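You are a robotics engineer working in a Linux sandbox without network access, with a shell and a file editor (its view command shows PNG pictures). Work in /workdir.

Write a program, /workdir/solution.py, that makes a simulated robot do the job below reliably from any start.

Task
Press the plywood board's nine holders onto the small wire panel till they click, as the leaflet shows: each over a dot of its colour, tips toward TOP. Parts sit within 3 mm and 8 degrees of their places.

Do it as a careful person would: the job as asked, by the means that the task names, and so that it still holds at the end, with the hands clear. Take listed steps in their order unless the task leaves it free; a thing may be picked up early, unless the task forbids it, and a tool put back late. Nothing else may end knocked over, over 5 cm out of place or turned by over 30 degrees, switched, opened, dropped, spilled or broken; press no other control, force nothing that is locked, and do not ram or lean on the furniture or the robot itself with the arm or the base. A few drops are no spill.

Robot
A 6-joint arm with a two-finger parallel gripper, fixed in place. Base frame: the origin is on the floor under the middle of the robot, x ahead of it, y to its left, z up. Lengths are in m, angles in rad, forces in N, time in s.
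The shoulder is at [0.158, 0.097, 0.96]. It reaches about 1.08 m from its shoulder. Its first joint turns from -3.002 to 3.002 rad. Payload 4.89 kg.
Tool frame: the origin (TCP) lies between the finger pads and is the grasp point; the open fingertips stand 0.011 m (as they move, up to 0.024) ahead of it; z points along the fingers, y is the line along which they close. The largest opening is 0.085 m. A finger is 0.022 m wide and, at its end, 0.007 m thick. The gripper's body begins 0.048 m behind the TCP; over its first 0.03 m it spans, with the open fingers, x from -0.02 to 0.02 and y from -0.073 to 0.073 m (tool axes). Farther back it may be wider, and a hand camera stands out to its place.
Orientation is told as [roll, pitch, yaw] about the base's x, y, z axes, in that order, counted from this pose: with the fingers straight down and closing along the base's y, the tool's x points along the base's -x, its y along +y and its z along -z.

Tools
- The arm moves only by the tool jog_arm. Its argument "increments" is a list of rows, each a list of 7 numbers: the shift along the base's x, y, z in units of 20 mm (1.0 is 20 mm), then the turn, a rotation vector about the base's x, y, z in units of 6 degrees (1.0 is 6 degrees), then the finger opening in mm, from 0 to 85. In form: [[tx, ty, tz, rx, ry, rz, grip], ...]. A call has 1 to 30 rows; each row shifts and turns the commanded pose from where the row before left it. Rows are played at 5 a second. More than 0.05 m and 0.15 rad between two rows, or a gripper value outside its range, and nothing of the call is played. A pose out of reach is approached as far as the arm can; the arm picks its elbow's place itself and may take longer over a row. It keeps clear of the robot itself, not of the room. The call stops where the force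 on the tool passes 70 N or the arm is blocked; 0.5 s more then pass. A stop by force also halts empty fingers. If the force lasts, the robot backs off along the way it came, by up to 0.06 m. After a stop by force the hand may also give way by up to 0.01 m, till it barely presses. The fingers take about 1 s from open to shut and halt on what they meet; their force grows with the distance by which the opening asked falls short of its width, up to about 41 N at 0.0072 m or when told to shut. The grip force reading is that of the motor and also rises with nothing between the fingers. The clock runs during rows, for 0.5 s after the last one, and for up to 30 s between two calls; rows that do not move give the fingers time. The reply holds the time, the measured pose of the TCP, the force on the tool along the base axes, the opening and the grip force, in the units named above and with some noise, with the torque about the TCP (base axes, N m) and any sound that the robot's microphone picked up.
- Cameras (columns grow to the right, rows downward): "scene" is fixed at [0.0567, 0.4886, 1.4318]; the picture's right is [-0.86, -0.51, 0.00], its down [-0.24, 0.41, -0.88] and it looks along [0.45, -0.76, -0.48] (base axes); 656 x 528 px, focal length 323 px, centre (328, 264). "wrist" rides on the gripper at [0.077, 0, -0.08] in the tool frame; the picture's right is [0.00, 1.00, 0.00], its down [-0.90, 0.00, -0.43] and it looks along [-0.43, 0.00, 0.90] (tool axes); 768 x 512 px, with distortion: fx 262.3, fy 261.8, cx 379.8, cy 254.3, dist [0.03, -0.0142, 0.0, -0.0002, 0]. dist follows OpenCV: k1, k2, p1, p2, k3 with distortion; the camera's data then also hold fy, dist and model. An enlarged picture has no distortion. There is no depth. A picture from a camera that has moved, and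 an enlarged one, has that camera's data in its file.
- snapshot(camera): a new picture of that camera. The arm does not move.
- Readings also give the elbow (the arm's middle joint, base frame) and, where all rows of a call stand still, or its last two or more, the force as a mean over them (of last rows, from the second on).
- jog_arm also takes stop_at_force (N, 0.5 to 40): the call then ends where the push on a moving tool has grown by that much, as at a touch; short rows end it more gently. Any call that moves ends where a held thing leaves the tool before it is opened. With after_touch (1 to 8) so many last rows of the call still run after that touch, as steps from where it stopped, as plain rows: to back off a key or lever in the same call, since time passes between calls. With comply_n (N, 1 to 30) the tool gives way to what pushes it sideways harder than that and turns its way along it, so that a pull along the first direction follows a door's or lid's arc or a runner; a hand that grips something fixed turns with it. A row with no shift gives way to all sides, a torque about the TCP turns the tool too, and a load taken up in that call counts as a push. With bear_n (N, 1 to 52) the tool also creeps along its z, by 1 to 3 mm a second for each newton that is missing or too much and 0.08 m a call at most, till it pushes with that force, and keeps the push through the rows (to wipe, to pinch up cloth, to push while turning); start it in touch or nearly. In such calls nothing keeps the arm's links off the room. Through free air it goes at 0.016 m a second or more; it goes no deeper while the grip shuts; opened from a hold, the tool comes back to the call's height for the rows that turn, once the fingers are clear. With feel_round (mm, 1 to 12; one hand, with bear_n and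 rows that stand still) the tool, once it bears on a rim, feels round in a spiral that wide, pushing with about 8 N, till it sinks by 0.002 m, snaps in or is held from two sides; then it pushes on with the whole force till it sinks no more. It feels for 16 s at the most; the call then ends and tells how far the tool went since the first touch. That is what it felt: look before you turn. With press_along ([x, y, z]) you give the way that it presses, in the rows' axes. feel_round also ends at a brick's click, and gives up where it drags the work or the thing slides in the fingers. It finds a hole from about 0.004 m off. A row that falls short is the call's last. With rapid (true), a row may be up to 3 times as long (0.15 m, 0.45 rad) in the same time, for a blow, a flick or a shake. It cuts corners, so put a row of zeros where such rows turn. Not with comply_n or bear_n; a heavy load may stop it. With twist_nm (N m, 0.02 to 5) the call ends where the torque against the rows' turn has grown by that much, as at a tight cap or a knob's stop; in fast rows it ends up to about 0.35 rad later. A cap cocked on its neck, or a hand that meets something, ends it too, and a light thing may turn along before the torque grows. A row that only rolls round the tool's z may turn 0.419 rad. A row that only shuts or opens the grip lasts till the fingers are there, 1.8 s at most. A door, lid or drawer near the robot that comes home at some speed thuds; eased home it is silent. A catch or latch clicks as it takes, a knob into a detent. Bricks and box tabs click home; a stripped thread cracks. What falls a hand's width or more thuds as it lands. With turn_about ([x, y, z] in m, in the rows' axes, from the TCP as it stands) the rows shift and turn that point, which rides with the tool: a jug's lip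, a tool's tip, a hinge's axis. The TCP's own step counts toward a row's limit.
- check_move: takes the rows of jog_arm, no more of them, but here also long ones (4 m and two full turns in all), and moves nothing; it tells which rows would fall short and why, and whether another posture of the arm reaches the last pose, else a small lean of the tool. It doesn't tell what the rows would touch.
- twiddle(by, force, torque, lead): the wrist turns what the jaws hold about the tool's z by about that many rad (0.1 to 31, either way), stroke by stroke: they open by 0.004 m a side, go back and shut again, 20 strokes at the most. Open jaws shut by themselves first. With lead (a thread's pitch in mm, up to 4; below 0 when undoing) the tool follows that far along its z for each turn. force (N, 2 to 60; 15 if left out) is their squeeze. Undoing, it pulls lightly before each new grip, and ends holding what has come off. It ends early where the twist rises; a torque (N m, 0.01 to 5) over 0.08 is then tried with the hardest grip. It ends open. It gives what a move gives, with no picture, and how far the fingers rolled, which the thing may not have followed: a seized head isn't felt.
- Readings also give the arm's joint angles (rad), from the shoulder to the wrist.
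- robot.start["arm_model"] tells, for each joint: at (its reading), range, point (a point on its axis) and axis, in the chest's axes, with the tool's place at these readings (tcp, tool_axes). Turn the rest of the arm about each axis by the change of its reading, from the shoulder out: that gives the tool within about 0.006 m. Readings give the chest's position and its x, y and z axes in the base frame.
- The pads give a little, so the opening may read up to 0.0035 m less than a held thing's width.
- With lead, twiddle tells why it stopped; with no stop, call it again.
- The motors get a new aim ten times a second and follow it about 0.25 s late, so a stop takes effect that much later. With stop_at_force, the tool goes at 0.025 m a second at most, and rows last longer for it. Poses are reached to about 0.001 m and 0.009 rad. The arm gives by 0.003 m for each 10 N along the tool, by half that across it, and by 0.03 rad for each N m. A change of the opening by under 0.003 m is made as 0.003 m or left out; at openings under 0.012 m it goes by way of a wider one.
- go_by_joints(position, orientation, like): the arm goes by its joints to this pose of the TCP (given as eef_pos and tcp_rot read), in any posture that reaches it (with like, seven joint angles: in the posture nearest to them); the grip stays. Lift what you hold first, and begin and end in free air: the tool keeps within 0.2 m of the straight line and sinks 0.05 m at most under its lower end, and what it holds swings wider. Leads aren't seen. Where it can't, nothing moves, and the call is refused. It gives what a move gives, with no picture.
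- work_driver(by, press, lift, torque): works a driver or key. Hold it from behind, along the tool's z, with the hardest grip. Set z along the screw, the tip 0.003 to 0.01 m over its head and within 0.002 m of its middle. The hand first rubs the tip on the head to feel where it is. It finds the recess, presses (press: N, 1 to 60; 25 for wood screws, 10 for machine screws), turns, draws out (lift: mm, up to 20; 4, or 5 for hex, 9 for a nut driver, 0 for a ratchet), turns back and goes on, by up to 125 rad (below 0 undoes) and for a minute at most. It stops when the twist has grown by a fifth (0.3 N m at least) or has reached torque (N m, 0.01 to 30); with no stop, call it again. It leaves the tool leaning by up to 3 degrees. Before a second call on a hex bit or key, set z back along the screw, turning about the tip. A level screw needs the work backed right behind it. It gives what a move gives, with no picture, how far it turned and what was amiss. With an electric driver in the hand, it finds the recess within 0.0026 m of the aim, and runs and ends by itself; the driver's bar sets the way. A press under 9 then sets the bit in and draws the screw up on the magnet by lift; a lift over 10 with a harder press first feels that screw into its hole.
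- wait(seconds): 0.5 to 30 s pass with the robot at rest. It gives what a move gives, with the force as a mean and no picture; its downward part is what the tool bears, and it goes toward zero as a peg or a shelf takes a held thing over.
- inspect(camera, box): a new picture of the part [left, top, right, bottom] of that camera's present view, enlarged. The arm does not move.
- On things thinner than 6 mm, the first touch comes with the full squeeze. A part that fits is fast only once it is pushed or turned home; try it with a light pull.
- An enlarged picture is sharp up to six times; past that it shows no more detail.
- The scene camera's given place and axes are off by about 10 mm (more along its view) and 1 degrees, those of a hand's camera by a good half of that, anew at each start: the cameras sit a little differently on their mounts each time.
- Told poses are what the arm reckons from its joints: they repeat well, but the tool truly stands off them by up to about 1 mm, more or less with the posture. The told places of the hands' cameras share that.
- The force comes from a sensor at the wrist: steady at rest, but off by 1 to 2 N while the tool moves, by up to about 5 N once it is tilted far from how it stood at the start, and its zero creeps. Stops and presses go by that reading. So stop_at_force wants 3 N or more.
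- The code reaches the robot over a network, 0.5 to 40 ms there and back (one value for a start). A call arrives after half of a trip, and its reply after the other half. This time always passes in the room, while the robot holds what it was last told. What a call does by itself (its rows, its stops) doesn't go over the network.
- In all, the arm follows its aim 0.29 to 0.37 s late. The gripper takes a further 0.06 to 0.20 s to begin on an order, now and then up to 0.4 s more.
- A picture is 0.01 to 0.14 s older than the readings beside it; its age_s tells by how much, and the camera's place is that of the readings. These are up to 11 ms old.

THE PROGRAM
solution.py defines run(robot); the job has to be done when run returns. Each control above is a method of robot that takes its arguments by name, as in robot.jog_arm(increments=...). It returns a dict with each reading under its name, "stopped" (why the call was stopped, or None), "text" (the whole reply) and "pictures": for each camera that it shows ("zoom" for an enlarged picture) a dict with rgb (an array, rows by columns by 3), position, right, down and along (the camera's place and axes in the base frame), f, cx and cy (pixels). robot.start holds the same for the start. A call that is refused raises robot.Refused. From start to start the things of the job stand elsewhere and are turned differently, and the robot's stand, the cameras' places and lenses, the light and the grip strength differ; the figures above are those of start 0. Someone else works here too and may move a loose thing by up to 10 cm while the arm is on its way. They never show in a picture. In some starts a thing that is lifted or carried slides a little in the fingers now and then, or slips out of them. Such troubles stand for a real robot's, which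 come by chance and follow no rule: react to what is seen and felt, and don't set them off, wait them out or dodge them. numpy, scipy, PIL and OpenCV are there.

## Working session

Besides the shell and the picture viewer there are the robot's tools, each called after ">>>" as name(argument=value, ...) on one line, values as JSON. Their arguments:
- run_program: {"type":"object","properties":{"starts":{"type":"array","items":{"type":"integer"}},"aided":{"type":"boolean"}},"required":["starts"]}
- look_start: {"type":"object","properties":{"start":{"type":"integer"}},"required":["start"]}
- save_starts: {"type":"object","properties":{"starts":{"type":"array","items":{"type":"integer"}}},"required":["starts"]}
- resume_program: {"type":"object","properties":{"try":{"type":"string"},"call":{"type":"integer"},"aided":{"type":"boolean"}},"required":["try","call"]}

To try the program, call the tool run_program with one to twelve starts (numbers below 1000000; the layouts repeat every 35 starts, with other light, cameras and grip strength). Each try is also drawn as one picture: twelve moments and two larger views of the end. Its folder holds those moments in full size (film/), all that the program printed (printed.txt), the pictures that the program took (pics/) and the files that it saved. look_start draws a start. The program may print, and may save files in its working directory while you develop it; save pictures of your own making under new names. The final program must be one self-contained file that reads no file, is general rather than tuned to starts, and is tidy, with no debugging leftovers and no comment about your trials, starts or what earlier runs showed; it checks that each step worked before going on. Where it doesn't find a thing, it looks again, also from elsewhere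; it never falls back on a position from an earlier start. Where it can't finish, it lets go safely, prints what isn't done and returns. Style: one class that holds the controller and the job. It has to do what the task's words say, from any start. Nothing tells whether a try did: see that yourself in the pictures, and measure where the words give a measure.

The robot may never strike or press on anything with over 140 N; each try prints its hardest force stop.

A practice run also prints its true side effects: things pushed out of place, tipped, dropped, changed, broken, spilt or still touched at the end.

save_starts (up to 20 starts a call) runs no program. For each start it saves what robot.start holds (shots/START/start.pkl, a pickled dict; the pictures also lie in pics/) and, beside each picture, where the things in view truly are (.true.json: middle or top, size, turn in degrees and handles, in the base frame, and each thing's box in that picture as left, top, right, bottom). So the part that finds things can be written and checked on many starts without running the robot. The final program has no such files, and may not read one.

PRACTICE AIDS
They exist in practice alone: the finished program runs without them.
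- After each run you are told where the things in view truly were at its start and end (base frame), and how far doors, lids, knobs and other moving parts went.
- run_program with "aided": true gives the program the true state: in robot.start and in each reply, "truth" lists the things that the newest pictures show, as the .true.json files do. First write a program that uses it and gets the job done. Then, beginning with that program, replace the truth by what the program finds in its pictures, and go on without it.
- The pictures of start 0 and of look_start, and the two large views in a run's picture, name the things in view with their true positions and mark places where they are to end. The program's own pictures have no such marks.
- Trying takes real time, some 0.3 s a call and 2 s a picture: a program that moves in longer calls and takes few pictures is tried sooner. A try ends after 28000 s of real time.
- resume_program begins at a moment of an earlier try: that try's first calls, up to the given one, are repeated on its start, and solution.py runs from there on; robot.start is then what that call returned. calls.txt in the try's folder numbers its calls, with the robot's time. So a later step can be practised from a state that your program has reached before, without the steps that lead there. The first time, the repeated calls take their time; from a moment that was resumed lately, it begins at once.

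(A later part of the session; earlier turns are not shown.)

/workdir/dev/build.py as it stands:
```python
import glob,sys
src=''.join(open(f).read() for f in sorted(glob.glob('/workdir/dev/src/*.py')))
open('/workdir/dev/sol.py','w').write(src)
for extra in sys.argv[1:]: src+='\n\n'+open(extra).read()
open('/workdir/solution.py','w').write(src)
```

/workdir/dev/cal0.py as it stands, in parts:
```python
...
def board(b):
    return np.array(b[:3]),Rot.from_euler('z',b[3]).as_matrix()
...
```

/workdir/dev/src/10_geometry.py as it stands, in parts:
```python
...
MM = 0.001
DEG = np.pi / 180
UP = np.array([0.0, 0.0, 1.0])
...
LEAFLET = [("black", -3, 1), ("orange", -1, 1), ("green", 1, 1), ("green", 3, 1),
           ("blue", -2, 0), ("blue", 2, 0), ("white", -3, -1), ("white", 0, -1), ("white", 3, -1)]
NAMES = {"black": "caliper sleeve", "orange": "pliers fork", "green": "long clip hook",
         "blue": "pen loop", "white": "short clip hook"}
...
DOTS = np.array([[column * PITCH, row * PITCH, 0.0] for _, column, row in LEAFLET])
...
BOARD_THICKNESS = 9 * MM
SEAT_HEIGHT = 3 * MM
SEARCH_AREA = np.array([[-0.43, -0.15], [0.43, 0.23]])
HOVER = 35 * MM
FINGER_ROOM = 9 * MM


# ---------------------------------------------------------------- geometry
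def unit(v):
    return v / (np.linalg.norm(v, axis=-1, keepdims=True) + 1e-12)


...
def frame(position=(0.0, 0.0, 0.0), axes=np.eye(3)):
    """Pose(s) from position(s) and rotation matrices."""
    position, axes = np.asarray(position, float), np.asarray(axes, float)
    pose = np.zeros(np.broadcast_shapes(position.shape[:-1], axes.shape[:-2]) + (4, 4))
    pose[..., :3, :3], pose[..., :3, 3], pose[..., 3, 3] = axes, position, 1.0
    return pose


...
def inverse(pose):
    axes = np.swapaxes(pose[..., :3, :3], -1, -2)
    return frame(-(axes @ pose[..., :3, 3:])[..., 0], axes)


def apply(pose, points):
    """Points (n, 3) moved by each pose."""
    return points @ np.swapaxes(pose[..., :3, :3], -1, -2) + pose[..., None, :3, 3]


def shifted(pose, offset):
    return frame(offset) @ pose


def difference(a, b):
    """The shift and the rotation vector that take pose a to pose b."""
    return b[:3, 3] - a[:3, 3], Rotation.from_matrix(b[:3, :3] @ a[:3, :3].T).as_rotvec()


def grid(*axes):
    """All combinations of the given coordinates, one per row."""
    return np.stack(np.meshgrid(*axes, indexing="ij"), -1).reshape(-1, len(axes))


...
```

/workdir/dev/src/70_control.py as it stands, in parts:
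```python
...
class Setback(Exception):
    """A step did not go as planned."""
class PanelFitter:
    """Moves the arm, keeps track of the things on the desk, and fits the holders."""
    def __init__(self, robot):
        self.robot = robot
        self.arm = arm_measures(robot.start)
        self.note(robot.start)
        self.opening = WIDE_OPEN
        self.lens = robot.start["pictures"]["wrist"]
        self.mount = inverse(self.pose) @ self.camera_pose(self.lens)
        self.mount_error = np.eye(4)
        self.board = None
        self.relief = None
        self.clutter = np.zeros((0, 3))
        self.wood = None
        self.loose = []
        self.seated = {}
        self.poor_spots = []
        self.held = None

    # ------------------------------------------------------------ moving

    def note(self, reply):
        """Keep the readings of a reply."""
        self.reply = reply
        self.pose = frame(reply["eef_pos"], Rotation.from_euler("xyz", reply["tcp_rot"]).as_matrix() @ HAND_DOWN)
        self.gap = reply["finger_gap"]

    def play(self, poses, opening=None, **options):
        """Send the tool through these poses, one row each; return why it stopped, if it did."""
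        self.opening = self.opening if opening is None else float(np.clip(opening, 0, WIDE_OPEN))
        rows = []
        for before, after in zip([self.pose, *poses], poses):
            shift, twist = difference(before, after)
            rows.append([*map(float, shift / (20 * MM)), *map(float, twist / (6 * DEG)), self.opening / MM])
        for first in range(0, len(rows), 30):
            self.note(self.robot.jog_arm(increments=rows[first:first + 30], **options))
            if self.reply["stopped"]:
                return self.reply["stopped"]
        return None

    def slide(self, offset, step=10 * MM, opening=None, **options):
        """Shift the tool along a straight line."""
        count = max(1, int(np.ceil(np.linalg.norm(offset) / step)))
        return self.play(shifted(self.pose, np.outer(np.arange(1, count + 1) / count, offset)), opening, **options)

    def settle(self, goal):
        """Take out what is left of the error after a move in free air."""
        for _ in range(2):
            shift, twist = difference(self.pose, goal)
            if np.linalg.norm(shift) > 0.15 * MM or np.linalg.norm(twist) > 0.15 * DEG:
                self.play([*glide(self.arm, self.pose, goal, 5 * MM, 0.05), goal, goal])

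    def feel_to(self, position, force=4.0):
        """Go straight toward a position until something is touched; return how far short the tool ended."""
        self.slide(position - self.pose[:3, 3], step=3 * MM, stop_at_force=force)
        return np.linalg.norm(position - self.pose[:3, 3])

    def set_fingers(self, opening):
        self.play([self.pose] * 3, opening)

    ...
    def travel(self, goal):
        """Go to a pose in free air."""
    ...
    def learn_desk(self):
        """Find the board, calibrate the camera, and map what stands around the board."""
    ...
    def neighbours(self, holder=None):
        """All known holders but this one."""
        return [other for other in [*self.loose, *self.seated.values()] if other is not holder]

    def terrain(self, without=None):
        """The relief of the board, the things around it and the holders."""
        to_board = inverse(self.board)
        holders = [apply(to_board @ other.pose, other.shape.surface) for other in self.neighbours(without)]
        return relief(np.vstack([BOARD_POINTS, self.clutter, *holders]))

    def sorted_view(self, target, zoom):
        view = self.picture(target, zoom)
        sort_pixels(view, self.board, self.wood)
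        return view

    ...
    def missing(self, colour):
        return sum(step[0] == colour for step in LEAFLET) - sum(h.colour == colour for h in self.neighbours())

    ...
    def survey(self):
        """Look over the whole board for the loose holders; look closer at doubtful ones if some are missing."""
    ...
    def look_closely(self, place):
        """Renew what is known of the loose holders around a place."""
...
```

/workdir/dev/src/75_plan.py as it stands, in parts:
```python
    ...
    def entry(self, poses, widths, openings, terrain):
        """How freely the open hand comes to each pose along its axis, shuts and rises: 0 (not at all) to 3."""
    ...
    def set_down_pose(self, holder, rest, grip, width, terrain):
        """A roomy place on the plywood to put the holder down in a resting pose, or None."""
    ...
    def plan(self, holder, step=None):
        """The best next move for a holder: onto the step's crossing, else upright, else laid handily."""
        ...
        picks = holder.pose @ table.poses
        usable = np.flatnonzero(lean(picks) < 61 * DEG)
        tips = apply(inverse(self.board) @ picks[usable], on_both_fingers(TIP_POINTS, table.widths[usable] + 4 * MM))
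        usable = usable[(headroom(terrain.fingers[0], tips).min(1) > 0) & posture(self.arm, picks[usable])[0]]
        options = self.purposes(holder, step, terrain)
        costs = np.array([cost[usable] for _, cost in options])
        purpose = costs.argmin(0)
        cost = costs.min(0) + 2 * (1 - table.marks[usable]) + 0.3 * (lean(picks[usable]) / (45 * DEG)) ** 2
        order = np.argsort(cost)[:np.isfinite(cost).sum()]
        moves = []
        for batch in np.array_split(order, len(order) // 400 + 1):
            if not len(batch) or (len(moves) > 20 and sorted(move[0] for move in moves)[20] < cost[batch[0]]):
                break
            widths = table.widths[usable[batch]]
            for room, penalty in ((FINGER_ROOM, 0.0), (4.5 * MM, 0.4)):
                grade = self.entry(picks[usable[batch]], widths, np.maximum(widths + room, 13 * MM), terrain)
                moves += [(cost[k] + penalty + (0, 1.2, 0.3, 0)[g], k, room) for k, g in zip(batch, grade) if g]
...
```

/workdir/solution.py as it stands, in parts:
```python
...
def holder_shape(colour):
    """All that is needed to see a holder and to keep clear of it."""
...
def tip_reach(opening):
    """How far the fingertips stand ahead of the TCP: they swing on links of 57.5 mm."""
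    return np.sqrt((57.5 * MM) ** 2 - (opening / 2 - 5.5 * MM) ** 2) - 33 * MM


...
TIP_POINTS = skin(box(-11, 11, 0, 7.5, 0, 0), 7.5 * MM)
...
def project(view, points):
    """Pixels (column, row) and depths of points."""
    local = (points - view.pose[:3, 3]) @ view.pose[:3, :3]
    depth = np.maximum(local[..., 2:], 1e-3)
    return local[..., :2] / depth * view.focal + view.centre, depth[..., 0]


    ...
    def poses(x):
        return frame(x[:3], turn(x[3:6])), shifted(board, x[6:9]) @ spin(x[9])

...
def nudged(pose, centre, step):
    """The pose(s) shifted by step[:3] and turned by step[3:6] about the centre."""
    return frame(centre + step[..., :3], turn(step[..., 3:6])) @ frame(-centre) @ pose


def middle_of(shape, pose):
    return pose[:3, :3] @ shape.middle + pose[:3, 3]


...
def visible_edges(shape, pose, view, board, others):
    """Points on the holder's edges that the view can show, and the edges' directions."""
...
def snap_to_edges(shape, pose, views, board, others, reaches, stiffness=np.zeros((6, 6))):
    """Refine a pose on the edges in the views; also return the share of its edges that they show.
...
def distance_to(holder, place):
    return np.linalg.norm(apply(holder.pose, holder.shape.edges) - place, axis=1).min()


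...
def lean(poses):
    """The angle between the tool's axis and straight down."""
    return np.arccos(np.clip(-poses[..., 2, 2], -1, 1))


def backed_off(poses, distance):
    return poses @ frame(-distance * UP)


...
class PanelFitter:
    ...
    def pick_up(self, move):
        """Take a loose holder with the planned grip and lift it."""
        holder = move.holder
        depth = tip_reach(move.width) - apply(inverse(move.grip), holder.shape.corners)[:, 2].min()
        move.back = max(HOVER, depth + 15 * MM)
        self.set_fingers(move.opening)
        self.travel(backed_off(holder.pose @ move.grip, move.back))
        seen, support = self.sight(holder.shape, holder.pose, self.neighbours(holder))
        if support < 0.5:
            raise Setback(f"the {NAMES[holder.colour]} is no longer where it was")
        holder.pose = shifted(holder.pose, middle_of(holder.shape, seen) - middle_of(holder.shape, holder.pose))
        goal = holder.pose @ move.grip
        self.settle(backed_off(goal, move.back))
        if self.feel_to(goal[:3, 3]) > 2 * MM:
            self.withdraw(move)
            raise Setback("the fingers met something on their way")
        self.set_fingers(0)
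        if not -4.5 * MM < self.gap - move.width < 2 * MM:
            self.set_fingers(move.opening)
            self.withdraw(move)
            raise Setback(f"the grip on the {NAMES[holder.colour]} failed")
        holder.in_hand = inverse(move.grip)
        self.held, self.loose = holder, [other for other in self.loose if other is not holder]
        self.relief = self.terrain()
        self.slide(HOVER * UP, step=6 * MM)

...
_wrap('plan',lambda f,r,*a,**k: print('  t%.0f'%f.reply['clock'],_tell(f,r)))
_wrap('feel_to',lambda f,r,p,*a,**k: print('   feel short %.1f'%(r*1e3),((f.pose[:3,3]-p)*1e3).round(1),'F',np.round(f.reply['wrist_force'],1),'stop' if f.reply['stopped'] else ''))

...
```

View /workdir/v/m.png

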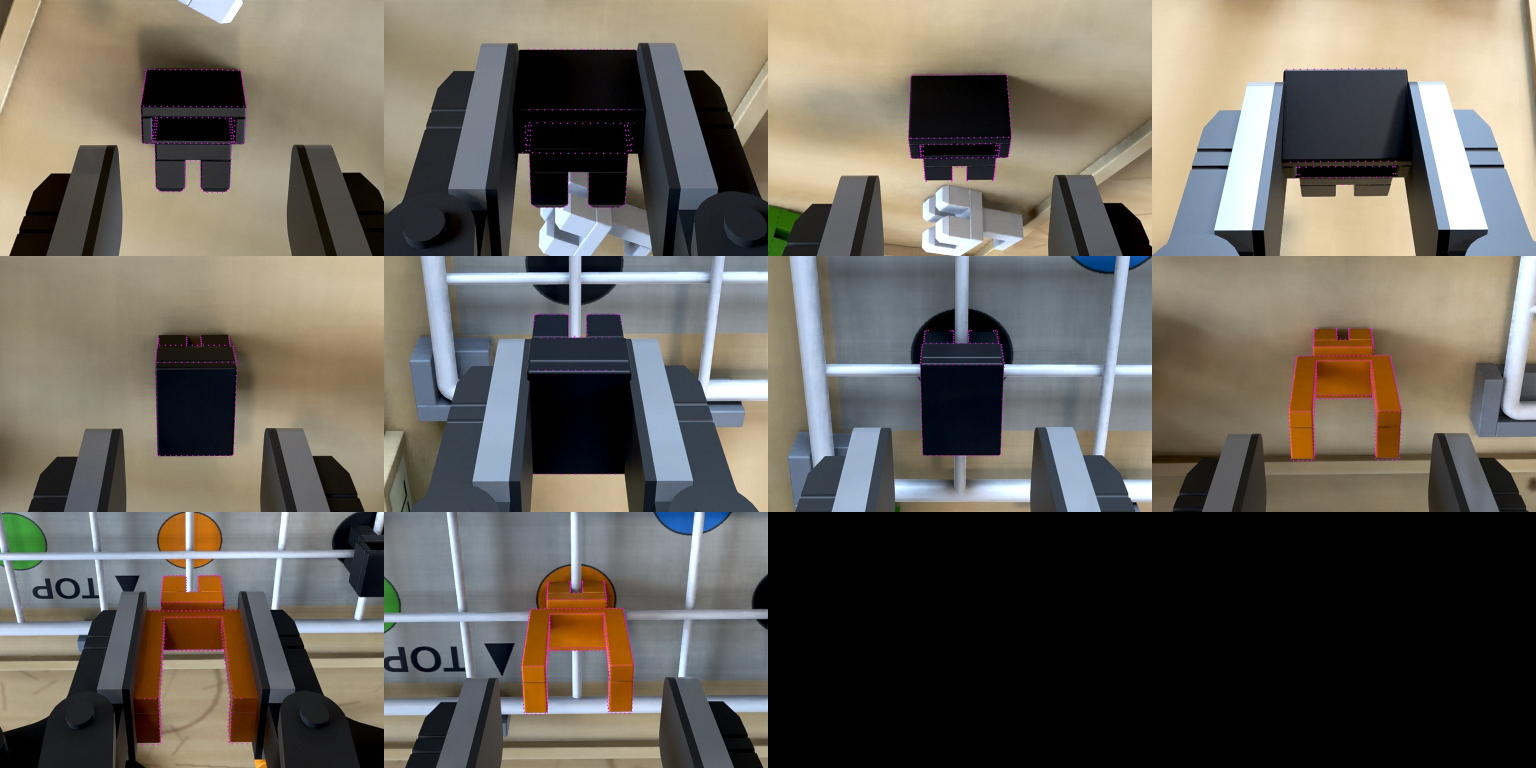

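```bash
cd /workdir && sed -i 's/^SEAT_HEIGHT = 3 \* MM/SEAT_HEIGHT = 2.2 * MM/' dev/src/10_geometry.py && cat > dev/src/80_actions.py <<'EOF'

    # ------------------------------------------------------------ handling a holder

    def view_of(self, shape, pose):
        """A picture that a holder at this pose fills."""
        centre = middle_of(shape, pose)
        distance = np.linalg.norm((self.pose @ self.mount)[:3, 3] - centre)
        return self.sorted_view(centre, float(np.clip(distance / (shape.height + 25 * MM) * 1.7, 2, 4.5)))

    def sight(self, view, shape, poses, others):
        """Where one view shows a holder that is expected at one of these poses, and how clearly."""
        ray = unit(middle_of(shape, poses[0]) - view.pose[:3, 3])
        stiffness = np.diag([0.05, 0.05, 0.05, 2e-4, 2e-4, 2e-4])
        stiffness[:3, :3] += 8 * np.outer(ray, ray)
        reaches = np.array([2.5, 1.8, 1.2, 0.8, 0.8]) * MM
        return max((snap_to_edges(shape, pose, [view], self.board, others, reaches, stiffness) for pose in poses),
                   key=lambda fit: fit[1])

    def withdraw(self, distance):
        self.slide(-distance * self.pose[:3, 2], step=6 * MM)

    def reach_depth(self, holder, tool):
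        """How far the tool must back off from this pose to be clear of the holder."""
        behind = apply(inverse(tool) @ holder.pose, holder.shape.corners)[:, 2].min()
        return max(HOVER, tip_reach(0.0) - behind + 15 * MM)

    def pick_up(self, move):
        """Take a loose holder with the planned grip and lift it."""
        holder, name = move.holder, NAMES[move.holder.colour]
        back = self.reach_depth(holder, holder.pose @ move.grip)
        self.poor_grips.append(holder.pose @ move.grip)
        self.set_fingers(move.opening)
        self.travel(backed_off(holder.pose @ move.grip, back))
        seen, support = self.sight(self.view_of(holder.shape, holder.pose), holder.shape, [holder.pose],
                                   self.neighbours(holder))
        shift = middle_of(holder.shape, seen) - middle_of(holder.shape, holder.pose)
        if support < 0.5 or np.linalg.norm(shift) > 3 * MM:
            raise Setback(f"the {name} is no longer where it was")
        holder.pose = shifted(holder.pose, shift)
        goal = holder.pose @ move.grip
        self.settle(backed_off(goal, back))
        if self.feel_to(goal[:3, 3]) > 2.5 * MM:
            self.withdraw(back)
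            raise Setback(f"the fingers met something on their way to the {name}")
        self.set_fingers(0)
        if not -4.5 * MM < self.gap - move.width < 2 * MM:
            self.set_fingers(move.opening)
            self.withdraw(back)
            raise Setback(f"the grip on the {name} failed")
        holder.in_hand, holder.width = inverse(self.pose) @ holder.pose, self.gap
        holder.in_hand = frame(holder.in_hand[:3, 3] * [1, 0, 1] + inverse(move.grip)[:3, 3] * [0, 1, 0],
                               move.grip[:3, :3].T)
        self.held, self.loose = holder, [other for other in self.loose if other is not holder]
        self.relief = self.terrain()
        self.slide(HOVER * UP, step=6 * MM)

    def check_grip(self):
        """Measure how the holder sits in the fingers; return whether it has slid."""
        holder = self.held
        expected = self.pose @ holder.in_hand
        view = self.view_of(holder.shape, expected)
        seen, support = self.sight(view, holder.shape, [expected], [])
        if support < 0.7:
            x, z, angle = grid(np.arange(-6, 7, 3) * MM, np.arange(-3, 10, 3) * MM, np.arange(-24, 25, 8) * DEG).T
            slides = np.hstack([np.stack([x, 0 * x, z], -1) @ self.pose[:3, :3].T, np.outer(angle, self.pose[:3, 1])])
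            seen, support = self.sight(view, holder.shape, nudged(expected, middle_of(holder.shape, expected), slides), [])
        if support < 0.45:
            raise Setback(f"the {NAMES[holder.colour]} can't be made out between the fingers")
        holder.in_hand = inverse(self.pose) @ seen
        return abs(apply(seen, holder.shape.corners) - apply(expected, holder.shape.corners)).max() > 2.5 * MM

    def hover_over(self, place):
        """Carry the held holder to just above a place; return the tool's pose that brings it there."""
        holder = self.held
        for _ in range(3):
            self.travel(shifted(place @ inverse(holder.in_hand), HOVER * UP))
            slid = self.check_grip()
            goal = place @ inverse(holder.in_hand)
            if not slid:
                break
            if not self.entry(goal[None], holder.width, holder.width + FINGER_ROOM, self.relief)[0]:
                raise Setback(f"the {NAMES[holder.colour]} has slid too far in the fingers")
        self.settle(shifted(goal, HOVER * UP))
        return goal

    def let_go(self):
        """Open the fingers around the held holder and draw them back."""
        holder, self.held = self.held, None
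        holder.pose = self.pose @ holder.in_hand
        self.set_fingers(holder.width + FINGER_ROOM)
        self.withdraw(self.reach_depth(holder, self.pose))
        return holder

    def put_down(self, place):
        """Set the held holder on the plywood."""
        goal = self.hover_over(place)
        if self.feel_to(goal[:3, 3] - 3 * MM * UP, 3.0) > 8 * MM:
            self.slide(HOVER * UP, step=6 * MM)
            self.poor_spots.append(apply(inverse(self.board), place[None, :3, 3])[0])
            raise Setback("something lies where the holder was to be put down")
        self.loose.append(self.let_go())
        self.relief = self.terrain()

    def load_to(self, force, zero, until=None):
        """Raise or lower the aim till the hand pushes straight down with a force (a pull if negative)."""
        for _ in range(30):
            felt = np.array(self.reply["wrist_force"]) - zero
            if abs(felt[2] - force) < 1.2 or (until and until()):
                return
            aim = np.r_[0.15 * felt[:2], np.clip(0.35 * (felt[2] - force), -2.0, 5.0)] * MM
            self.play([shifted(self.pose, aim)] * 3)

    def straddle(self, goal):
        """Lower the holder till its legs straddle both wires, trying beside the aim if they land on one."""
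        for x, y in ((0, 0), (1.5, 0), (-1.5, 0), (0, 1.3), (0, -1.3), (3, 0), (-3, 0)):
            aim = goal @ frame([x * MM, y * MM, 0.0])
            self.settle(shifted(aim, 16 * MM * UP))
            if self.feel_to(aim[:3, 3] - 3 * MM * UP) < 7.5 * MM:
                return
            self.slide((goal[2, 3] + 16 * MM - self.pose[2, 3]) * UP, step=4 * MM)
        self.slide(20 * MM * UP)
        raise Setback("the holder's legs don't go over the wires")

    def press_home(self, place, step):
        """Press the held holder onto its crossing till it clicks, and try it with a light pull."""
        goal = self.hover_over(place)
        self.play([self.pose] * 3)
        zero = np.array(self.reply["wrist_force"])
        self.straddle(goal)
        self.load_to(PRESS_LIMIT, zero, until=lambda: "snap" in self.reply.get("heard", ""))
        self.load_to(2.0, zero)
        level = self.pose[2, 3]
        self.load_to(-2.5, zero, until=lambda: self.pose[2, 3] > level + 1.5 * MM)
        if self.pose[2, 3] > level + 1.5 * MM:
            self.slide(HOVER * UP, step=6 * MM)
            raise Setback(f"the {NAMES[self.held.colour]} didn't catch on the wires")
        self.load_to(0.0, zero)
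        holder = self.let_go()
        holder.pose = place
        self.seated[step] = holder
        self.relief = self.terrain()
        seen, support = self.sight(self.view_of(holder.shape, place), holder.shape, [place], self.neighbours(holder))
        if support < 0.45 or abs(apply(seen, holder.shape.corners) - apply(place, holder.shape.corners)).max() > 3 * MM:
            print("DOUBT", step, support)
EOF
cat > dev/src/90_job.py <<'EOF'

    # ------------------------------------------------------------ the job

    def park(self):
        """Put the held holder down on the plywood, in whatever way its grip allows."""
        holder = self.held
        holder.pose, grip = self.pose @ holder.in_hand, inverse(holder.in_hand)
        for rest in holder.shape.rests:
            if lean(rest @ grip) < 65 * DEG:
                place = self.set_down_pose(holder, rest, grip, holder.width, self.relief)
                if place is not None:
                    return self.put_down(place)
        raise Setback("there is no place to put the holder down")

    def best_move(self, holders, step):
        moves = [self.plan(holder, step) for holder in holders]
        return min(filter(None, moves), key=lambda move: move.cost, default=None)

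    def choose_move(self, step):
        """A move for a holder that the step needs; failing that, for one that lies in its way."""
        wanted = [holder for holder in self.loose if holder.colour == LEAFLET[step][0]]
        in_the_way = [other for other in self.loose if other.colour != LEAFLET[step][0]
                      and any(distance_to(other, middle_of(h.shape, h.pose)) < 45 * MM for h in wanted)]
        return self.best_move(wanted, step) or self.best_move(in_the_way, None), wanted

    def advance(self, step):
        """Make one move toward getting a step done."""
        colour = LEAFLET[step][0]
        if self.held:
            return self.park()
        while self.unsure:
            self.look_closely(self.unsure.pop())
        if self.missing(colour) > 0:
            self.survey()
        looked = []
        for _ in range(5):
            move, wanted = self.choose_move(step)
            if not wanted:
                raise Setback(f"no {NAMES[colour]} is to be seen")
            places = [middle_of(holder.shape, holder.pose) for holder in ([move.holder] if move else wanted)]
            unseen = [place for place in places if all(np.linalg.norm(place - other) > 30 * MM for other in looked)]
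            if not unseen:
                break
            looked.append(unseen[0])
            self.look_closely(unseen[0])
        if move is None:
            raise Setback(f"there is no way to grip the {NAMES[colour]}")
        self.pick_up(move)
        if move.seats:
            return self.press_home(move.place, step)
        self.put_down(move.place)
        if move.place[2, 2] < 0.9:
            self.poor_spots.append(apply(inverse(self.board), move.place[None, :3, 3])[0])

    def fit_holders(self):
        self.learn_desk()
        for step in range(len(LEAFLET)):
            self.poor_spots, self.poor_grips = [], []
            for _ in range(10):
                try:
                    self.advance(step)
                except Setback as setback:
                    print(f"step {step + 1}: {setback}")
                if step in self.seated:
                    break
        self.slide(0.08 * UP)


def run(robot):
    PanelFitter(robot).fit_holders()
EOF
python3 - <<'EOF'
import re
p='/workdir/dev/src/70_control.py'; s=open(p).read()
s=s.replace("""        self.poor_spots = []
        self.held = None
""","""        self.held = None
        self.unsure = []
        self.poor_spots = []
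        self.poor_grips = []
""")
s=s.replace("""            self.note(self.robot.jog_arm(increments=rows[first:first + 30], **options))
            if self.reply["stopped"]:
""","""            self.note(self.robot.jog_arm(increments=rows[first:first + 30], **options))
            if self.held and (self.gap < 2.5 * MM or "left" in (self.reply["stopped"] or "")):
                self.lose_holder()
            if self.reply["stopped"]:
""")
s=s.replace("""    def slide(self, offset""","""    def lose_holder(self):
        \"\"\"Note where the held holder fell, and rise from there.\"\"\"
        holder, self.held = self.held, None
        below = middle_of(holder.shape, self.pose @ holder.in_hand)
        self.unsure.append(np.r_[below[:2], self.board[2, 3] + 10 * MM])
        self.slide(HOVER * UP)
        raise Setback(f"the {NAMES[holder.colour]} slipped out of the fingers")

    def slide(self, offset""",1)
open(p,'w').write(s)
p='/workdir/dev/src/75_plan.py'; s=open(p).read()
s=s.replace("""        order = np.argsort(cost)""","""        for poor in self.poor_grips:
            cost += 0.8 * (abs(apply(picks[usable], TIP_POINTS) - apply(poor, TIP_POINTS)).max((1, 2)) < 6 * MM)
        order = np.argsort(cost)""")
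open(p,'w').write(s)
p='/workdir/dev/src/10_geometry.py'; s=open(p).read()
s=s.replace("FINGER_ROOM = 9 * MM\n","FINGER_ROOM = 9 * MM\nPRESS_LIMIT = 55.0\n")
open(p,'w').write(s)
EOF
cat > dev/x_debug.py <<'EOF'
import pickle,time,functools,builtins,traceback
np.set_printoptions(precision=2,suppress=True,linewidth=200)
DBG=Record(n=0,k=0,log=open('log.txt','w'),calls=0,summary=[],f=None)
def L(*a): builtins.print(*a,file=DBG.log,flush=True)
def print(*a):
    L('!!',*a); DBG.summary.append('!%s@%d'%(' '.join(map(str,a))[:70],DBG.calls))
def _mm(f,p): return (apply(inverse(f.board),np.reshape(p,(1,3)))[0]*1e3).round(1)
def _h(f,h):
    z=(inverse(f.board)@h.pose)[:3,2]
    return '%s%s el%d az%d s%.2f'%(h.colour,_mm(f,middle_of(h.shape,h.pose)).round().astype(int),np.degrees(np.arcsin(np.clip(z[2],-1,1))),np.degrees(np.arctan2(z[1],z[0])),getattr(h,'score',0))
def _tell(f,m):
    if m is None: return 'NONE'
    h=m.holder; kind='SEAT' if m.seats else 'stand' if m.place[2,2]>.9 else 'lay'
    return '%s %s c%.2f m%.2f ax%s w%.0f o%.0f lean %d>%d'%(kind,_h(f,h),m.cost,m.mark,'xyz'[abs(m.grip[:3,1]).argmax()],m.width*1e3,m.opening*1e3,np.degrees(lean(h.pose@m.grip)),np.degrees(lean(m.place@m.grip)))+(' tip%.1f'%((m.grip[2,3]-tip_reach(m.width))*1e3) if m.seats else ' at%s'%_mm(f,m.place[:3,3])[:2].astype(int))
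def _wrap(name,after=None,before=None):
    g=getattr(PanelFitter,name)
    def w(self,*a,**k):
        DBG.f=self
        if before: before(self,*a,**k)
        r=g(self,*a,**k)
        if after: after(self,r,*a,**k)
        return r
    setattr(PanelFitter,name,w)
def _draw(f,v,hs):
    im=v.rgb.copy()
    for shape,pose in hs:
        for u in project(v,visible_edges(shape,pose,v,f.board,[])[0])[0]: cv2.circle(im,tuple((u*16).astype(int)),14,(255,0,255),-1,shift=4)
    return im[...,::-1]
def _sight(f,r,view,shape,poses,*a,**k):
    pose=f.pose@f.held.in_hand if f.held else poses[0]
    R=f.pose[:3,:3]; d=(middle_of(shape,r[0])-middle_of(shape,pose))@R*1e3; w=np.degrees(difference(pose,r[0])[1]@R)
    L('   sight#%d %s x%d sup %.2f d'%(DBG.n,'held' if f.held else 'free',len(poses),r[1]),d.round(1),w.round(1),'gap %.1f'%(f.gap*1e3))
    cv2.imwrite('d%03d.jpg'%DBG.n,_draw(f,view,[(shape,r[0])]))
    pickle.dump(dict(view=_slim(view),pose=pose,seen=r[0],held=bool(f.held),colour=[c for c in NAMES if holder_shape(c) is shape][0],board=f.board,wood=f.wood),open('d%03d.pkl'%DBG.n,'wb')); DBG.n+=1
def _slim(v): return dict(jpg=cv2.imencode('.jpg',v.rgb,[1,97])[1],**{k:getattr(v,k) for k in ('pose','focal','centre','tool','gap')})
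def _state(f): return dict(board=f.board,arm=vars(f.arm),wood=f.wood,loose=[(h.colour,h.pose) for h in f.loose],seated={k:(h.colour,h.pose) for k,h in f.seated.items()},pose=f.pose)
def _views(f,r,*a,**k): DBG.views=r; DBG.before=_state(f)
def _looked(f,r,place=None,*a,**k):
    vs=DBG.views
    L('  %s#%d call %d'%('look' if place is not None else 'SURVEY',DBG.k,DBG.calls),'' if place is None else _mm(f,place).round(),len(vs),'views:',' | '.join(_h(f,h) for h in f.loose if place is None or np.linalg.norm(middle_of(h.shape,h.pose)-place)<.08))
    if vs: cv2.imwrite('k%03d.jpg'%DBG.k,np.hstack([_draw(f,v,[(h.shape,h.pose) for h in f.loose]) for v in vs]))
    pickle.dump(dict(views=[_slim(v) for v in vs],place=place,before=DBG.before,**_state(f)),open('k%03d.pkl'%DBG.k,'wb')); DBG.k+=1
def _pick(f,m):
    L(' t%.0f call %d'%(f.reply['clock'],DBG.calls),_tell(f,m)); DBG.summary.append(m.holder.colour[:3]+('S' if m.seats else 'u' if m.place[2,2]>.9 else 'l'))
def _load(f,r,force,zero,*a,**k):
    L('   load',force,'F',(np.array(f.reply['wrist_force'])-zero).round(1),'at',(_mm(f,(f.pose@f.held.in_hand)[:3,3])-DOTS[DBG.step]*1e3).round(1),f.reply.get('heard',''),'gap %.1f'%(f.gap*1e3))
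def _note(f,r,reply):
    if reply.get('stopped') and 'grown' not in reply['stopped'] and 'touch' not in reply['stopped']: L('   STOP call',DBG.calls,reply['stopped'],'gap %.1f'%(f.gap*1e3),np.round(reply['wrist_force'],1))
    if reply.get('heard') not in (None,'snap'): L('   HEARD',reply['heard'])
_wrap('sight',_sight); _wrap('views_from',_views); _wrap('look_closely',_looked); _wrap('pick_up',None,_pick); _wrap('load_to',_load); _wrap('note',_note)
_wrap('survey',lambda f,r,*a,**k:(setattr(DBG,'views',r),_looked(f,r)))
_wrap('advance',None,lambda f,step,*a,**k:(setattr(DBG,'step',step),L('STEP',step+1,'call',DBG.calls)))
_wrap('plan',lambda f,r,h,*a,**k: L('    plan NONE',_h(f,h)) if r is None else None)
_wrap('learn_desk',lambda f,r: pickle.dump(f.clutter.astype(np.float32),open('clutter.pkl','wb')))
_wrap('settle',lambda f,r,g: L('   settled',(difference(g,f.pose)[0]*1e3).round(1),np.degrees(difference(g,f.pose)[1]).round(1)))
_wrap('feel_to',lambda f,r,p,*a,**k: L('   feel short %.1f'%(r*1e3),((f.pose[:3,3]-p)*1e3).round(1),'F',np.round(f.reply['wrist_force'],1),'stop' if f.reply['stopped'] else ''))
class _Count:
    def __init__(s,r): s.r=r; s.start=r.start; s.Refused=r.Refused
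    def __getattr__(s,n):
        g=getattr(s.r,n)
        def w(*a,**k): DBG.calls+=1; return g(*a,**k)
        return w
_run=run
def run(robot):
    t=time.time()
    try: _run(_Count(robot))
    except Exception: L(traceback.format_exc()); DBG.summary.append('CRASH '+traceback.format_exc()[-200:])
    builtins.print('seated',len(DBG.f.seated),'real %.0f'%(time.time()-t),'calls',DBG.calls,' '.join(DBG.summary))
EOF
python3 dev/build.py dev/x_debug.py && python3 -c "import ast;ast.parse(open('solution.py').read())"
```

```text
(no output)
```

>>> run_program(starts=[3,1], aided=true)

```text
start 3: the program ran to its end; ended at 1119 s after 653 calls; force stops 0; side effects: wp blue4 is still touched; picture: runs/010_start3/film.png
truly, at the start (base frame, m): caliper sleeve middle [0.794, 0.278, 0.878], turned 114.0 degrees; pliers fork middle [0.857, -0.17, 0.891], turned -90.0 degrees; long clip hook middle [0.871, 0.215, 0.877], turned -103.0 degrees; long clip hook middle [0.782, -0.17, 0.877], turned 174.0 degrees; pen loop middle [0.801, -0.248, 0.878], turned -101.0 degrees; pen loop middle [0.689, 0.219, 0.874], turned 57.0 degrees; short clip hook middle [0.837, 0.3, 0.878], turned 85.0 degrees; short clip hook middle [0.695, 0.14, 0.869], turned -81.0 degrees; short clip hook middle [0.854, -0.251, 0.878], turned -30.0 degrees
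truly, at the end (base frame, m): caliper sleeve middle [0.891, -0.043, 1.006], turned 74.0 degrees; pliers fork middle [0.871, -0.113, 1.017], turned -106.0 degrees; long clip hook middle [0.871, 0.215, 0.877], turned -103.0 degrees; long clip hook middle [0.851, -0.183, 1.024], turned -106.0 degrees; pen loop middle [0.806, -0.209, 1.014], turned -106.0 degrees; pen loop middle [0.846, -0.068, 1.011], turned -106.0 degrees; short clip hook middle [0.837, 0.3, 0.878], turned 85.0 degrees; short clip hook middle [0.695, 0.14, 0.869], turned -81.0 degrees; short clip hook middle [0.857, -0.252, 0.878], turned -29.0 degrees; small wire panel middle [0.826, -0.138, 1.002], turned -106.0 degrees; bench scale tare button middle [0.979, -0.205, 0.879], slid to -0.0 (shut 0.0, open 0.002); filament scrap middle [0.983, -0.278, 0.861], turned -60.0 degrees; tool panel project board middle [0.805, 0.03, 0.876], turned -90.0 degrees; bench scale middle [1.065, -0.15, 0.869], turned -90.0 degrees; tool panel leaflet middle [0.861, -0.524, 0.993], turned -112.0 degrees; printer file button middle [1.052, -0.444, 0.889], slid to -0.0 (shut 0.0, open 0.002)
truly, parts that move: bench scale tare button slides from 0 (shut) to 2 (open) mm: -0 at the start, -0 to -0 on the way, -0 at the end; printer file button slides from 0 (shut) to 2 (open) mm: -0 at the start, -0 to -0 on the way, -0 at the end; print bed slides from -32 (shut) to 32 (open) mm: -0 at the start, -0 to -0 on the way, -0 at the end
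94 bluu bluS bluu bluS !step 6: the pen loop is no longer where it was@386 bluS !step 6: the pen loop didn't catch on the wires@430 !step 6: something lies where the holder was to be put down@436 !step 6: something lies where the holder was to be put down@442 !step 6: something lies where the holder was to be put down@448 !step 6: something lies where the holder was to be put down@454 !step 6: something lies where the holder was to be put down@460 !step 6: something lies where the holder was to be put down@466 !step 6: something lies where the holder was to be put down@472 !step 7: something lies where the holder was to be put down@478 !step 7: something lies where the holder was to be put down@484 !step 7: something lies where the holder was to be put down@490 !step 7: something lies where the holder was to be put down@496 !step 7: something lies where the holder was to be put down@502 !step 7: something lies where the holder was to be put down@508 !step 7: something lies where the holder was to be put down@514 !step 7: something lies where the holder was to be put down@520 !step 7: something lies where the holder was to be put down@526 !step 7: something lies where the holder was to be put down@532 !step 8: something lies where the holder was to be put down@538 !step 8: something lies where the holder was to be put down@544 !step 8: something lies where the holder was to be put down@550 !step 8: something lies where the holder was to be put down@556 !step 8: something lies where the holder was to be put down@562 !step 8: something lies where the holder was to be put down@568 !step 8: something lies where the holder was to be put down@574 !step 8: something lies where the holder was to be put down@580 !step 8: something lies where the holder was to be put down@586 !step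 8: something lies where the holder was to be put down@592 !step 9: something lies where the holder was to be put down@598 !step 9: something lies where the holder was to be put down@604 !step 9: something lies where the holder was to be put down@610 !step 9: something lies where the holder was to be put down@616 !step 9: something lies where the holder was to be put down@622 !step 9: something lies where the holder was to be put down@628 !step 9: something lies where the holder was to be put down@634 !step 9: something lies where the holder was to be put down@640 !step 9: something lies where the holder was to be put down@646 !step 9: something lies where the holder was to be put down@652

start 1: the program ran to its end; ended at 1171 s after 717 calls; force stops 0; side effects: wp orange1 is still touched; picture: runs/010_start1/film.png
truly, at the start (base frame, m): caliper sleeve middle [0.859, 0.224, 0.878], turned 127.0 degrees; pliers fork middle [0.878, -0.2, 0.877], turned -22.0 degrees; long clip hook middle [0.85, 0.165, 0.877], turned -170.0 degrees; long clip hook middle [0.686, -0.294, 0.868], turned -72.0 degrees; pen loop middle [0.686, -0.214, 0.869], turned 165.0 degrees; pen loop middle [0.821, 0.292, 0.869], turned -100.0 degrees; short clip hook middle [0.914, 0.283, 0.873], turned 51.0 degrees; short clip hook middle [0.786, -0.199, 0.878], turned 85.0 degrees; short clip hook middle [0.787, -0.295, 0.878], turned 116.0 degrees
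truly, at the end (base frame, m): caliper sleeve middle [0.834, 0.319, 1.017], turned -72.0 degrees; pliers fork middle [0.856, 0.249, 1.027], turned -72.0 degrees; long clip hook middle [0.853, 0.164, 0.877], turned -170.0 degrees; long clip hook middle [0.686, -0.294, 0.868], turned -72.0 degrees; pen loop middle [0.686, -0.214, 0.869], turned 165.0 degrees; pen loop middle [0.821, 0.292, 0.869], turned -100.0 degrees; short clip hook middle [0.914, 0.283, 0.873], turned 51.0 degrees; short clip hook middle [0.786, -0.199, 0.878], turned 85.0 degrees; short clip hook middle [0.787, -0.295, 0.878], turned 116.0 degrees; small wire panel middle [0.832, 0.203, 1.011], turned -72.0 degrees; index card middle [0.98, 0.235, 0.861], turned -94.0 degrees; printed peg middle [0.97, 0.105, 0.875], turned -90.0 degrees; index card middle [0.985, 0.385, 0.861], turned -87.0 degrees; thick printed peg middle [0.955, 0.055, 0.875], turned -90.0 degrees; printed base plate middle [1.085, 0.215, 0.866], turned -86.0 degrees; index card middle [1.09, 0.38, 0.861], turned -97.0 degrees
truly, parts that move: bench scale tare button slides from 0 (shut) to 2 (open) mm: -0 at the start, -0 to -0 on the way, -0 at the end; print bed slides from -32 (shut) to 32 (open) mm: -0 at the start, -0 to -0 on the way, -0 at the end
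482 !step 6: something lies where the holder was to be put down@488 !step 6: something lies where the holder was to be put down@494 !step 6: something lies where the holder was to be put down@500 !step 6: something lies where the holder was to be put down@506 !step 6: something lies where the holder was to be put down@512 !step 6: something lies where the holder was to be put down@518 !step 6: something lies where the holder was to be put down@524 !step 6: something lies where the holder was to be put down@530 !step 6: something lies where the holder was to be put down@536 !step 7: something lies where the holder was to be put down@542 !step 7: something lies where the holder was to be put down@548 !step 7: something lies where the holder was to be put down@554 !step 7: something lies where the holder was to be put down@560 !step 7: something lies where the holder was to be put down@566 !step 7: something lies where the holder was to be put down@572 !step 7: something lies where the holder was to be put down@578 !step 7: something lies where the holder was to be put down@584 !step 7: something lies where the holder was to be put down@590 !step 7: something lies where the holder was to be put down@596 !step 8: something lies where the holder was to be put down@602 !step 8: something lies where the holder was to be put down@608 !step 8: something lies where the holder was to be put down@614 !step 8: something lies where the holder was to be put down@620 !step 8: something lies where the holder was to be put down@626 !step 8: something lies where the holder was to be put down@632 !step 8: something lies where the holder was to be put down@638 !step 8: something lies where the holder was to be put down@644 !step 8: something lies where the holder was to be put down@650 !step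 8: something lies where the holder was to be put down@656 !step 9: something lies where the holder was to be put down@662 !step 9: something lies where the holder was to be put down@668 !step 9: something lies where the holder was to be put down@674 !step 9: something lies where the holder was to be put down@680 !step 9: something lies where the holder was to be put down@686 !step 9: something lies where the holder was to be put down@692 !step 9: something lies where the holder was to be put down@698 !step 9: something lies where the holder was to be put down@704 !step 9: something lies where the holder was to be put down@710 !step 9: something lies where the holder was to be put down@716
```

```bash
cd /workdir; grep -v settled runs/010_start3/log.txt | head -135 | cut -c1-260
```

```text
  SURVEY#0 call 44  8 views: blue[-188 -112    4] el24 az57 s1.58 | blue[279  -1   8] el0 az-101 s1.57 | green[-185   69    7] el-6 az-13 s1.54 | white[-270   35    9] el0 az174 s1.53 | white[-109 -106   -1] el0 az8 s1.48 | white[282  52   8] el0 az59 s1.47 | 
STEP 1 call 44
  look#1 call 50 [-248.   -7.    8.] 3 views: white[-270   36    8] el0 az174 s1.79 | black[-248   -6    8] el0 az114 s1.71
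 t84 call 50 lay black[-248   -6    8] el0 az114 s1.71 c3.27 m0.97 axx w24 o33 lean 0>0 at[-244  -14]
   sight#0 free x1 sup 0.81 d [-1.4 -0.3 -0.8] [-0.4 -0.2  0.6] gap 33.1
   feel short 0.9 [ 0.8 -0.3  0.4] F [-0.3 -0.2  0.8] 
   sight#1 held x1 sup 0.73 d [-0.   0.3  0.1] [0.1 0.1 0.2] gap 23.9
   STOP call 63 stopped in row 13: the force on the tool changed by as much as was asked; the commanded pose now lies on the row's line, as far along as the tool got gap 23.9 [-0.4  0.3  1.1]
   feel short 2.3 [0.6 0.2 2.2] F [-0.4  0.3  1.1] stop
STEP 1 call 65
  look#2 call 71 [-240.  -26.    8.] 3 views: white[-270   36    8] el0 az174 s1.79 | black[-240  -26    8] el0 az-69 s1.65
 t130 call 71 stand black[-240  -26    8] el0 az-69 s1.65 c2.10 m0.78 axx w24 o33 lean 30>59 at[-230  -36]
   sight#2 free x1 sup 0.88 d [-0.7  0.2 -0.3] [ 0.4 -0.3 -0.3] gap 33.1
   feel short 0.3 [0.1 0.2 0.2] F [-0.4 -0.1 -0.6] 
   sight#3 held x1 sup 0.85 d [-0.1  0.1  0. ] [0.8 0.2 0.5] gap 23.9
   STOP call 84 stopped in row 14: the force on the tool changed by as much as was asked; the commanded pose now lies on the row's line, as far along as the tool got gap 23.9 [ 0.9 -0.8  4.3]
   feel short 2.8 [-0.1 -0.1  2.7] F [ 0.9 -0.8  4.3] stop
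STEP 1 call 86
  look#3 call 92 [-230.  -36.   12.] 3 views: black[-231  -36   11] el89 az-124 s1.62
 t172 call 92 SEAT black[-231  -36   11] el89 az-124 s1.62 c-1.22 m0.99 axy w18 o27 lean 0>0 tip10.5
   sight#4 free x1 sup 0.91 d [-1.  -0.3 -0.5] [-0.3 -4.4  0.2] gap 27.2
   feel short 0.4 [0.1 0.  0.4] F [0.  0.3 0.3] 
   sight#5 held x1 sup 0.93 d [0.5 0.4 0.4] [-0.3 -0.4  0.1] gap 18.0
   STOP call 108 stopped in row 7: the force on the tool changed by as much as was asked; the commanded pose now lies on the row's line, as far along as the tool got gap 18.0 [-0.2  0.6  1.4]
   feel short 3.9 [-0.3  0.5  3.8] F [-0.2  0.6  1.4] stop
   load 55.0 F [-4.5 -0.5 27.9] at [-0.4 -0.4  2. ] snap gap 18.0
   load 2.0 F [ 2.  -0.8  3. ] at [-0.5 -1.   1.8]  gap 18.0
   load -2.5 F [-0.3 -0.1 -1.5] at [-0.6 -1.   2. ]  gap 18.0
   load 0.0 F [-0.4 -0.3 -0.3] at [-0.6 -0.8  1.8]  gap 18.0
   sight#6 free x1 sup 0.96 d [-0.3  1.  -0.2] [-0.1  0.9  0.1] gap 27.2
STEP 2 call 127
  look#4 call 133 [201.  55.  21.] 3 views: green[201 -20   6] el-6 az-95 s1.46 | orange[200  56  21] el89 az-22 s1.69
 t234 call 133 SEAT orange[200  56  21] el89 az-22 s1.69 c-1.00 m0.92 axx w28 o37 lean 0>0 tip13.5
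   sight#7 free x1 sup 0.84 d [-0.6 -1.  -0.2] [0.3 0.6 0.4] gap 37.3
   feel short 0.5 [-0.2  0.1  0.5] F [0.2 0.5 0.4] 
   sight#8 held x1 sup 0.90 d [-0.1  0.3 -0. ] [-0.   0.7  0. ] gap 28.1
   STOP call 149 stopped in row 7: the force on the tool changed by as much as was asked; the commanded pose now lies on the row's line, as far along as the tool got gap 28.1 [0.2 0.2 0.8]
   feel short 4.5 [ 0.6 -0.2  4.5] F [0.2 0.2 0.8] stop
   load 55.0 F [ 0.  -0.6 17.7] at [0.  0.2 2.3] snap gap 28.1
   load 2.0 F [ 0.3 -0.4  3. ] at [0.  0.2 2.3]  gap 28.1
   load -2.5 F [-0.3  0.  -1.6] at [0.2 0.  2.8]  gap 28.1
   load 0.0 F [-0.1 -0.2 -0.9] at [0.2 0.  2.4]  gap 28.1
   sight#9 free x1 sup 0.85 d [-0.1 -0.4  0. ] [-0.2  0.1  0.2] gap 36.7
STEP 3 call 164
  look#5 call 170 [201. -20.   6.] 3 views: green[200 -19   7] el-6 az-95 s1.75
 t299 call 170 stand green[200 -19   7] el-6 az-95 s1.75 c2.74 m0.48 axy w5 o14 lean 51>45 at[200 -46]
   sight#10 free x1 sup 0.89 d [-0.5 -0.2 -0.2] [-0.2  0.3  0.3] gap 14.0
   feel short 0.7 [ 0.3 -0.2 -0.6] F [ 0.3 -0.4  0.8] 
   sight#11 held x1 sup 0.94 d [-0.4  0.3 -0.3] [-0.1  0.1 -0.3] gap 4.9
   STOP call 183 stopped in row 13: the force on the tool changed by as much as was asked; the commanded pose now lies on the row's line, as far along as the tool got gap 4.9 [ 0.7 -0.3  3. ]
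   feel short 3.6 [-0.4 -0.   3.5] F [ 0.7 -0.3  3. ] stop
STEP 3 call 185
  look#6 call 191 [200. -46.  29.] 3 views: green[200 -46  27] el89 az148 s1.74
 t350 call 191 SEAT green[200 -46  27] el89 az148 s1.74 c-0.67 m0.92 axx w9 o18 lean 0>0 tip27.0
   sight#12 free x1 sup 0.92 d [-0.9  1.  -0.4] [-0.   0.4 -0.1] gap 18.0
   feel short 0.7 [0.2 0.5 0.4] F [0.4 0.6 0.5] 
   sight#13 held x1 sup 0.92 d [-0.1  0.3 -0. ] [-0.3  0.2 -0.1] gap 8.8
   STOP call 208 stopped in row 5: the force on the tool changed by as much as was asked; the commanded pose now lies on the row's line, as far along as the tool got gap 8.8 [-0.1  0.3  0.9]
   feel short 12.2 [-0.2 -0.  12.2] F [-0.1  0.3  0.9] stop
   STOP call 212 stopped in row 5: the force on the tool changed by as much as was asked; the commanded pose now lies on the row's line, as far along as the tool got gap 8.8 [0.3 0.5 1.1]
   feel short 12.4 [-0.4 -0.4 12.4] F [0.3 0.5 1.1] stop
   STOP call 216 stopped in row 7: the force on the tool changed by as much as was asked; the commanded pose now lies on the row's line, as far along as the tool got gap 8.8 [0.4 1.1 1.3]
   feel short 3.8 [ 0.4 -0.6  3.7] F [0.4 1.1 1.3] stop
   load 55.0 F [-2.9 -1.9 24.3] at [ 1.1 -1.2  1.6] snap gap 8.8
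   load 2.0 F [0.1 0.6 2.6] at [ 1.1 -1.2  1.6]  gap 8.8
   load -2.5 F [ 0.5  0.3 -1.8] at [ 0.1 -1.5  2.4]  gap 8.8
   load 0.0 F [ 0.2  0.3 -1.1] at [ 0.  -1.4  2.2]  gap 8.8
   sight#14 free x1 sup 0.88 d [-0.9 -0.1 -0.4] [-0.   0.4  0.1] gap 17.6
STEP 4 call 234
  look#7 call 240 [-185.   69.    7.] 3 views: green[-184   69    7] el-5 az-13 s1.73
    plan NONE green[-184   69    7] el-5 az-13 s1.73
!! step 4: there is no way to grip the long clip hook
STEP 4 call 240
    plan NONE green[-184   69    7] el-5 az-13 s1.73
  look#8 call 246 [-184.   69.    7.] 3 views: green[-184   69    7] el-5 az-13 s1.75
    plan NONE green[-184   69    7] el-5 az-13 s1.75
!! step 4: there is no way to grip the long clip hook
STEP 4 call 246
    plan NONE green[-184   69    7] el-5 az-13 s1.75
  look#9 call 252 [-184.   69.    7.] 3 views: green[-184   69    7] el-5 az-13 s1.73
    plan NONE green[-184   69    7] el-5 az-13 s1.73
!! step 4: there is no way to grip the long clip hook
STEP 4 call 252
    plan NONE green[-184   69    7] el-5 az-13 s1.73
  look#10 call 258 [-184.   69.    7.] 3 views: green[-184   69    7] el-5 az-13 s1.75
    plan NONE green[-184   69    7] el-5 az-13 s1.75
!! step 4: there is no way to grip the long clip hook
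STEP 4 call 258
    plan NONE green[-184   69    7] el-5 az-13 s1.75
  look#11 call 264 [-184.   69.    7.] 3 views: green[-184   69    7] el-5 az-13 s1.78
    plan NONE green[-184   69    7] el-5 az-13 s1.78
!! step 4: there is no way to grip the long clip hook
STEP 4 call 264
    plan NONE green[-184   69    7] el-5 az-13 s1.78
  look#12 call 270 [-184.   69.    7.] 3 views: green[-184   69    7] el-5 az-13 s1.73
    plan NONE green[-184   69    7] el-5 az-13 s1.73
!! step 4: there is no way to grip the long clip hook
STEP 4 call 270
    plan NONE green[-184   69    7] el-5 az-13 s1.73
  look#13 call 276 [-184.   69.    7.] 3 views: green[-184   69    7] el-5 az-13 s1.75
    plan NONE green[-184   69    7] el-5 az-13 s1.75
!! step 4: there is no way to grip the long clip hook
STEP 4 call 276
    plan NONE green[-184   69    7] el-5 az-13 s1.75
  look#14 call 282 [-184.   69.    7.] 3 views: green[-184   69    7] el-5 az-13 s1.76
    plan NONE green[-184   69    7] el-5 az-13 s1.76
!! step 4: there is no way to grip the long clip hook
STEP 4 call 282
    plan NONE green[-184   69    7] el-5 az-13 s1.76
  look#15 call 288 [-184.   69.    7.] 3 views: green[-184   69    7] el-6 az-12 s1.76
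    plan NONE green[-184   69    7] el-6 az-12 s1.76
!! step 4: there is no way to grip the long clip hook
STEP 4 call 288
    plan NONE green[-184   69    7] el-6 az-12 s1.76
  look#16 call 294 [-184.   69.    7.] 3 views: green[-184   69    7] el-5 az-13 s1.73
    plan NONE green[-184   69    7] el-5 az-13 s1.73
!! step 4: there is no way to grip the long clip hook
STEP 5 call 294
  look#17 call 300 [-188. -112.    4.] 3 views: white[-109 -106   -1] el0 az8 s1.48 | blue[-188 -113    4] el24 az57 s1.83
 t558 call 300 stand blue[-188 -113    4] el24 az57 s1.83 c2.97 m0.18 axx w19 o28 lean 25>40 at[-210  -66]
   sight#15 free x1 sup 0.72 d [ 0.8 -0.6  0.4] [ 0.1  8.9 -0.1] gap 27.5
   feel short 1.4 [-0.4  0.8  1.1] F [ 0.   0.4 -1. ] 
   sight#16 held x1 sup 0.91 d [-1.8  0.4 -1.2] [ 0.7  0.6 -1. ] gap 19.6
   sight#17 held x1 sup 0.93 d [ 0.2 -0.2  0.1] [ 0.1  0.1 -0.4] gap 19.6
   STOP call 316 stopped in row 13: the force on the tool changed by as much as was asked; the commanded pose now lies on the row's line, as far along as the tool got gap 19.6 [ 0.4 -1.   1.2]
   feel short 3.3 [ 1.2 -0.5  3. ] F [ 0.4 -1.   1.2] stop
STEP 5 call 318
  look#18 call 324 [-209.  -65.   16.] 3 views: blue[-209  -65   16] el89 az-176 s1.80
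 t607 call 324 SEAT blue[-209  -65   16] el89 az-176 s1.80 c-1.09 m1.00 axy w14 o23 lean 0>0 tip16.5
   sight#18 free x1 sup 0.97 d [-0.9 -0.1 -0.5] [-0.2  0.9 -0.2] gap 23.6
   feel short 0.8 [ 0.4 -0.5  0.5] F [-0.2 -0.1  0.1] 
   sight#19 held x1 sup 0.99 d [-0.2  0.1 -0.2] [-0.1  0.3  0.1] gap 14.0
   STOP call 340 stopped in row 7: the force on the tool changed by as much as was asked; the commanded pose now lies on the row's line, as far along as the tool got gap 14.0 [0.3 0.1 1.2]
   feel short 5.3 [ 0.3 -0.   5.3] F [0.3 0.1 1.2] stop
   load 55.0 F [-1.9 -1.3 18.2] at [0.  0.2 3.3] snap gap 14.0
```

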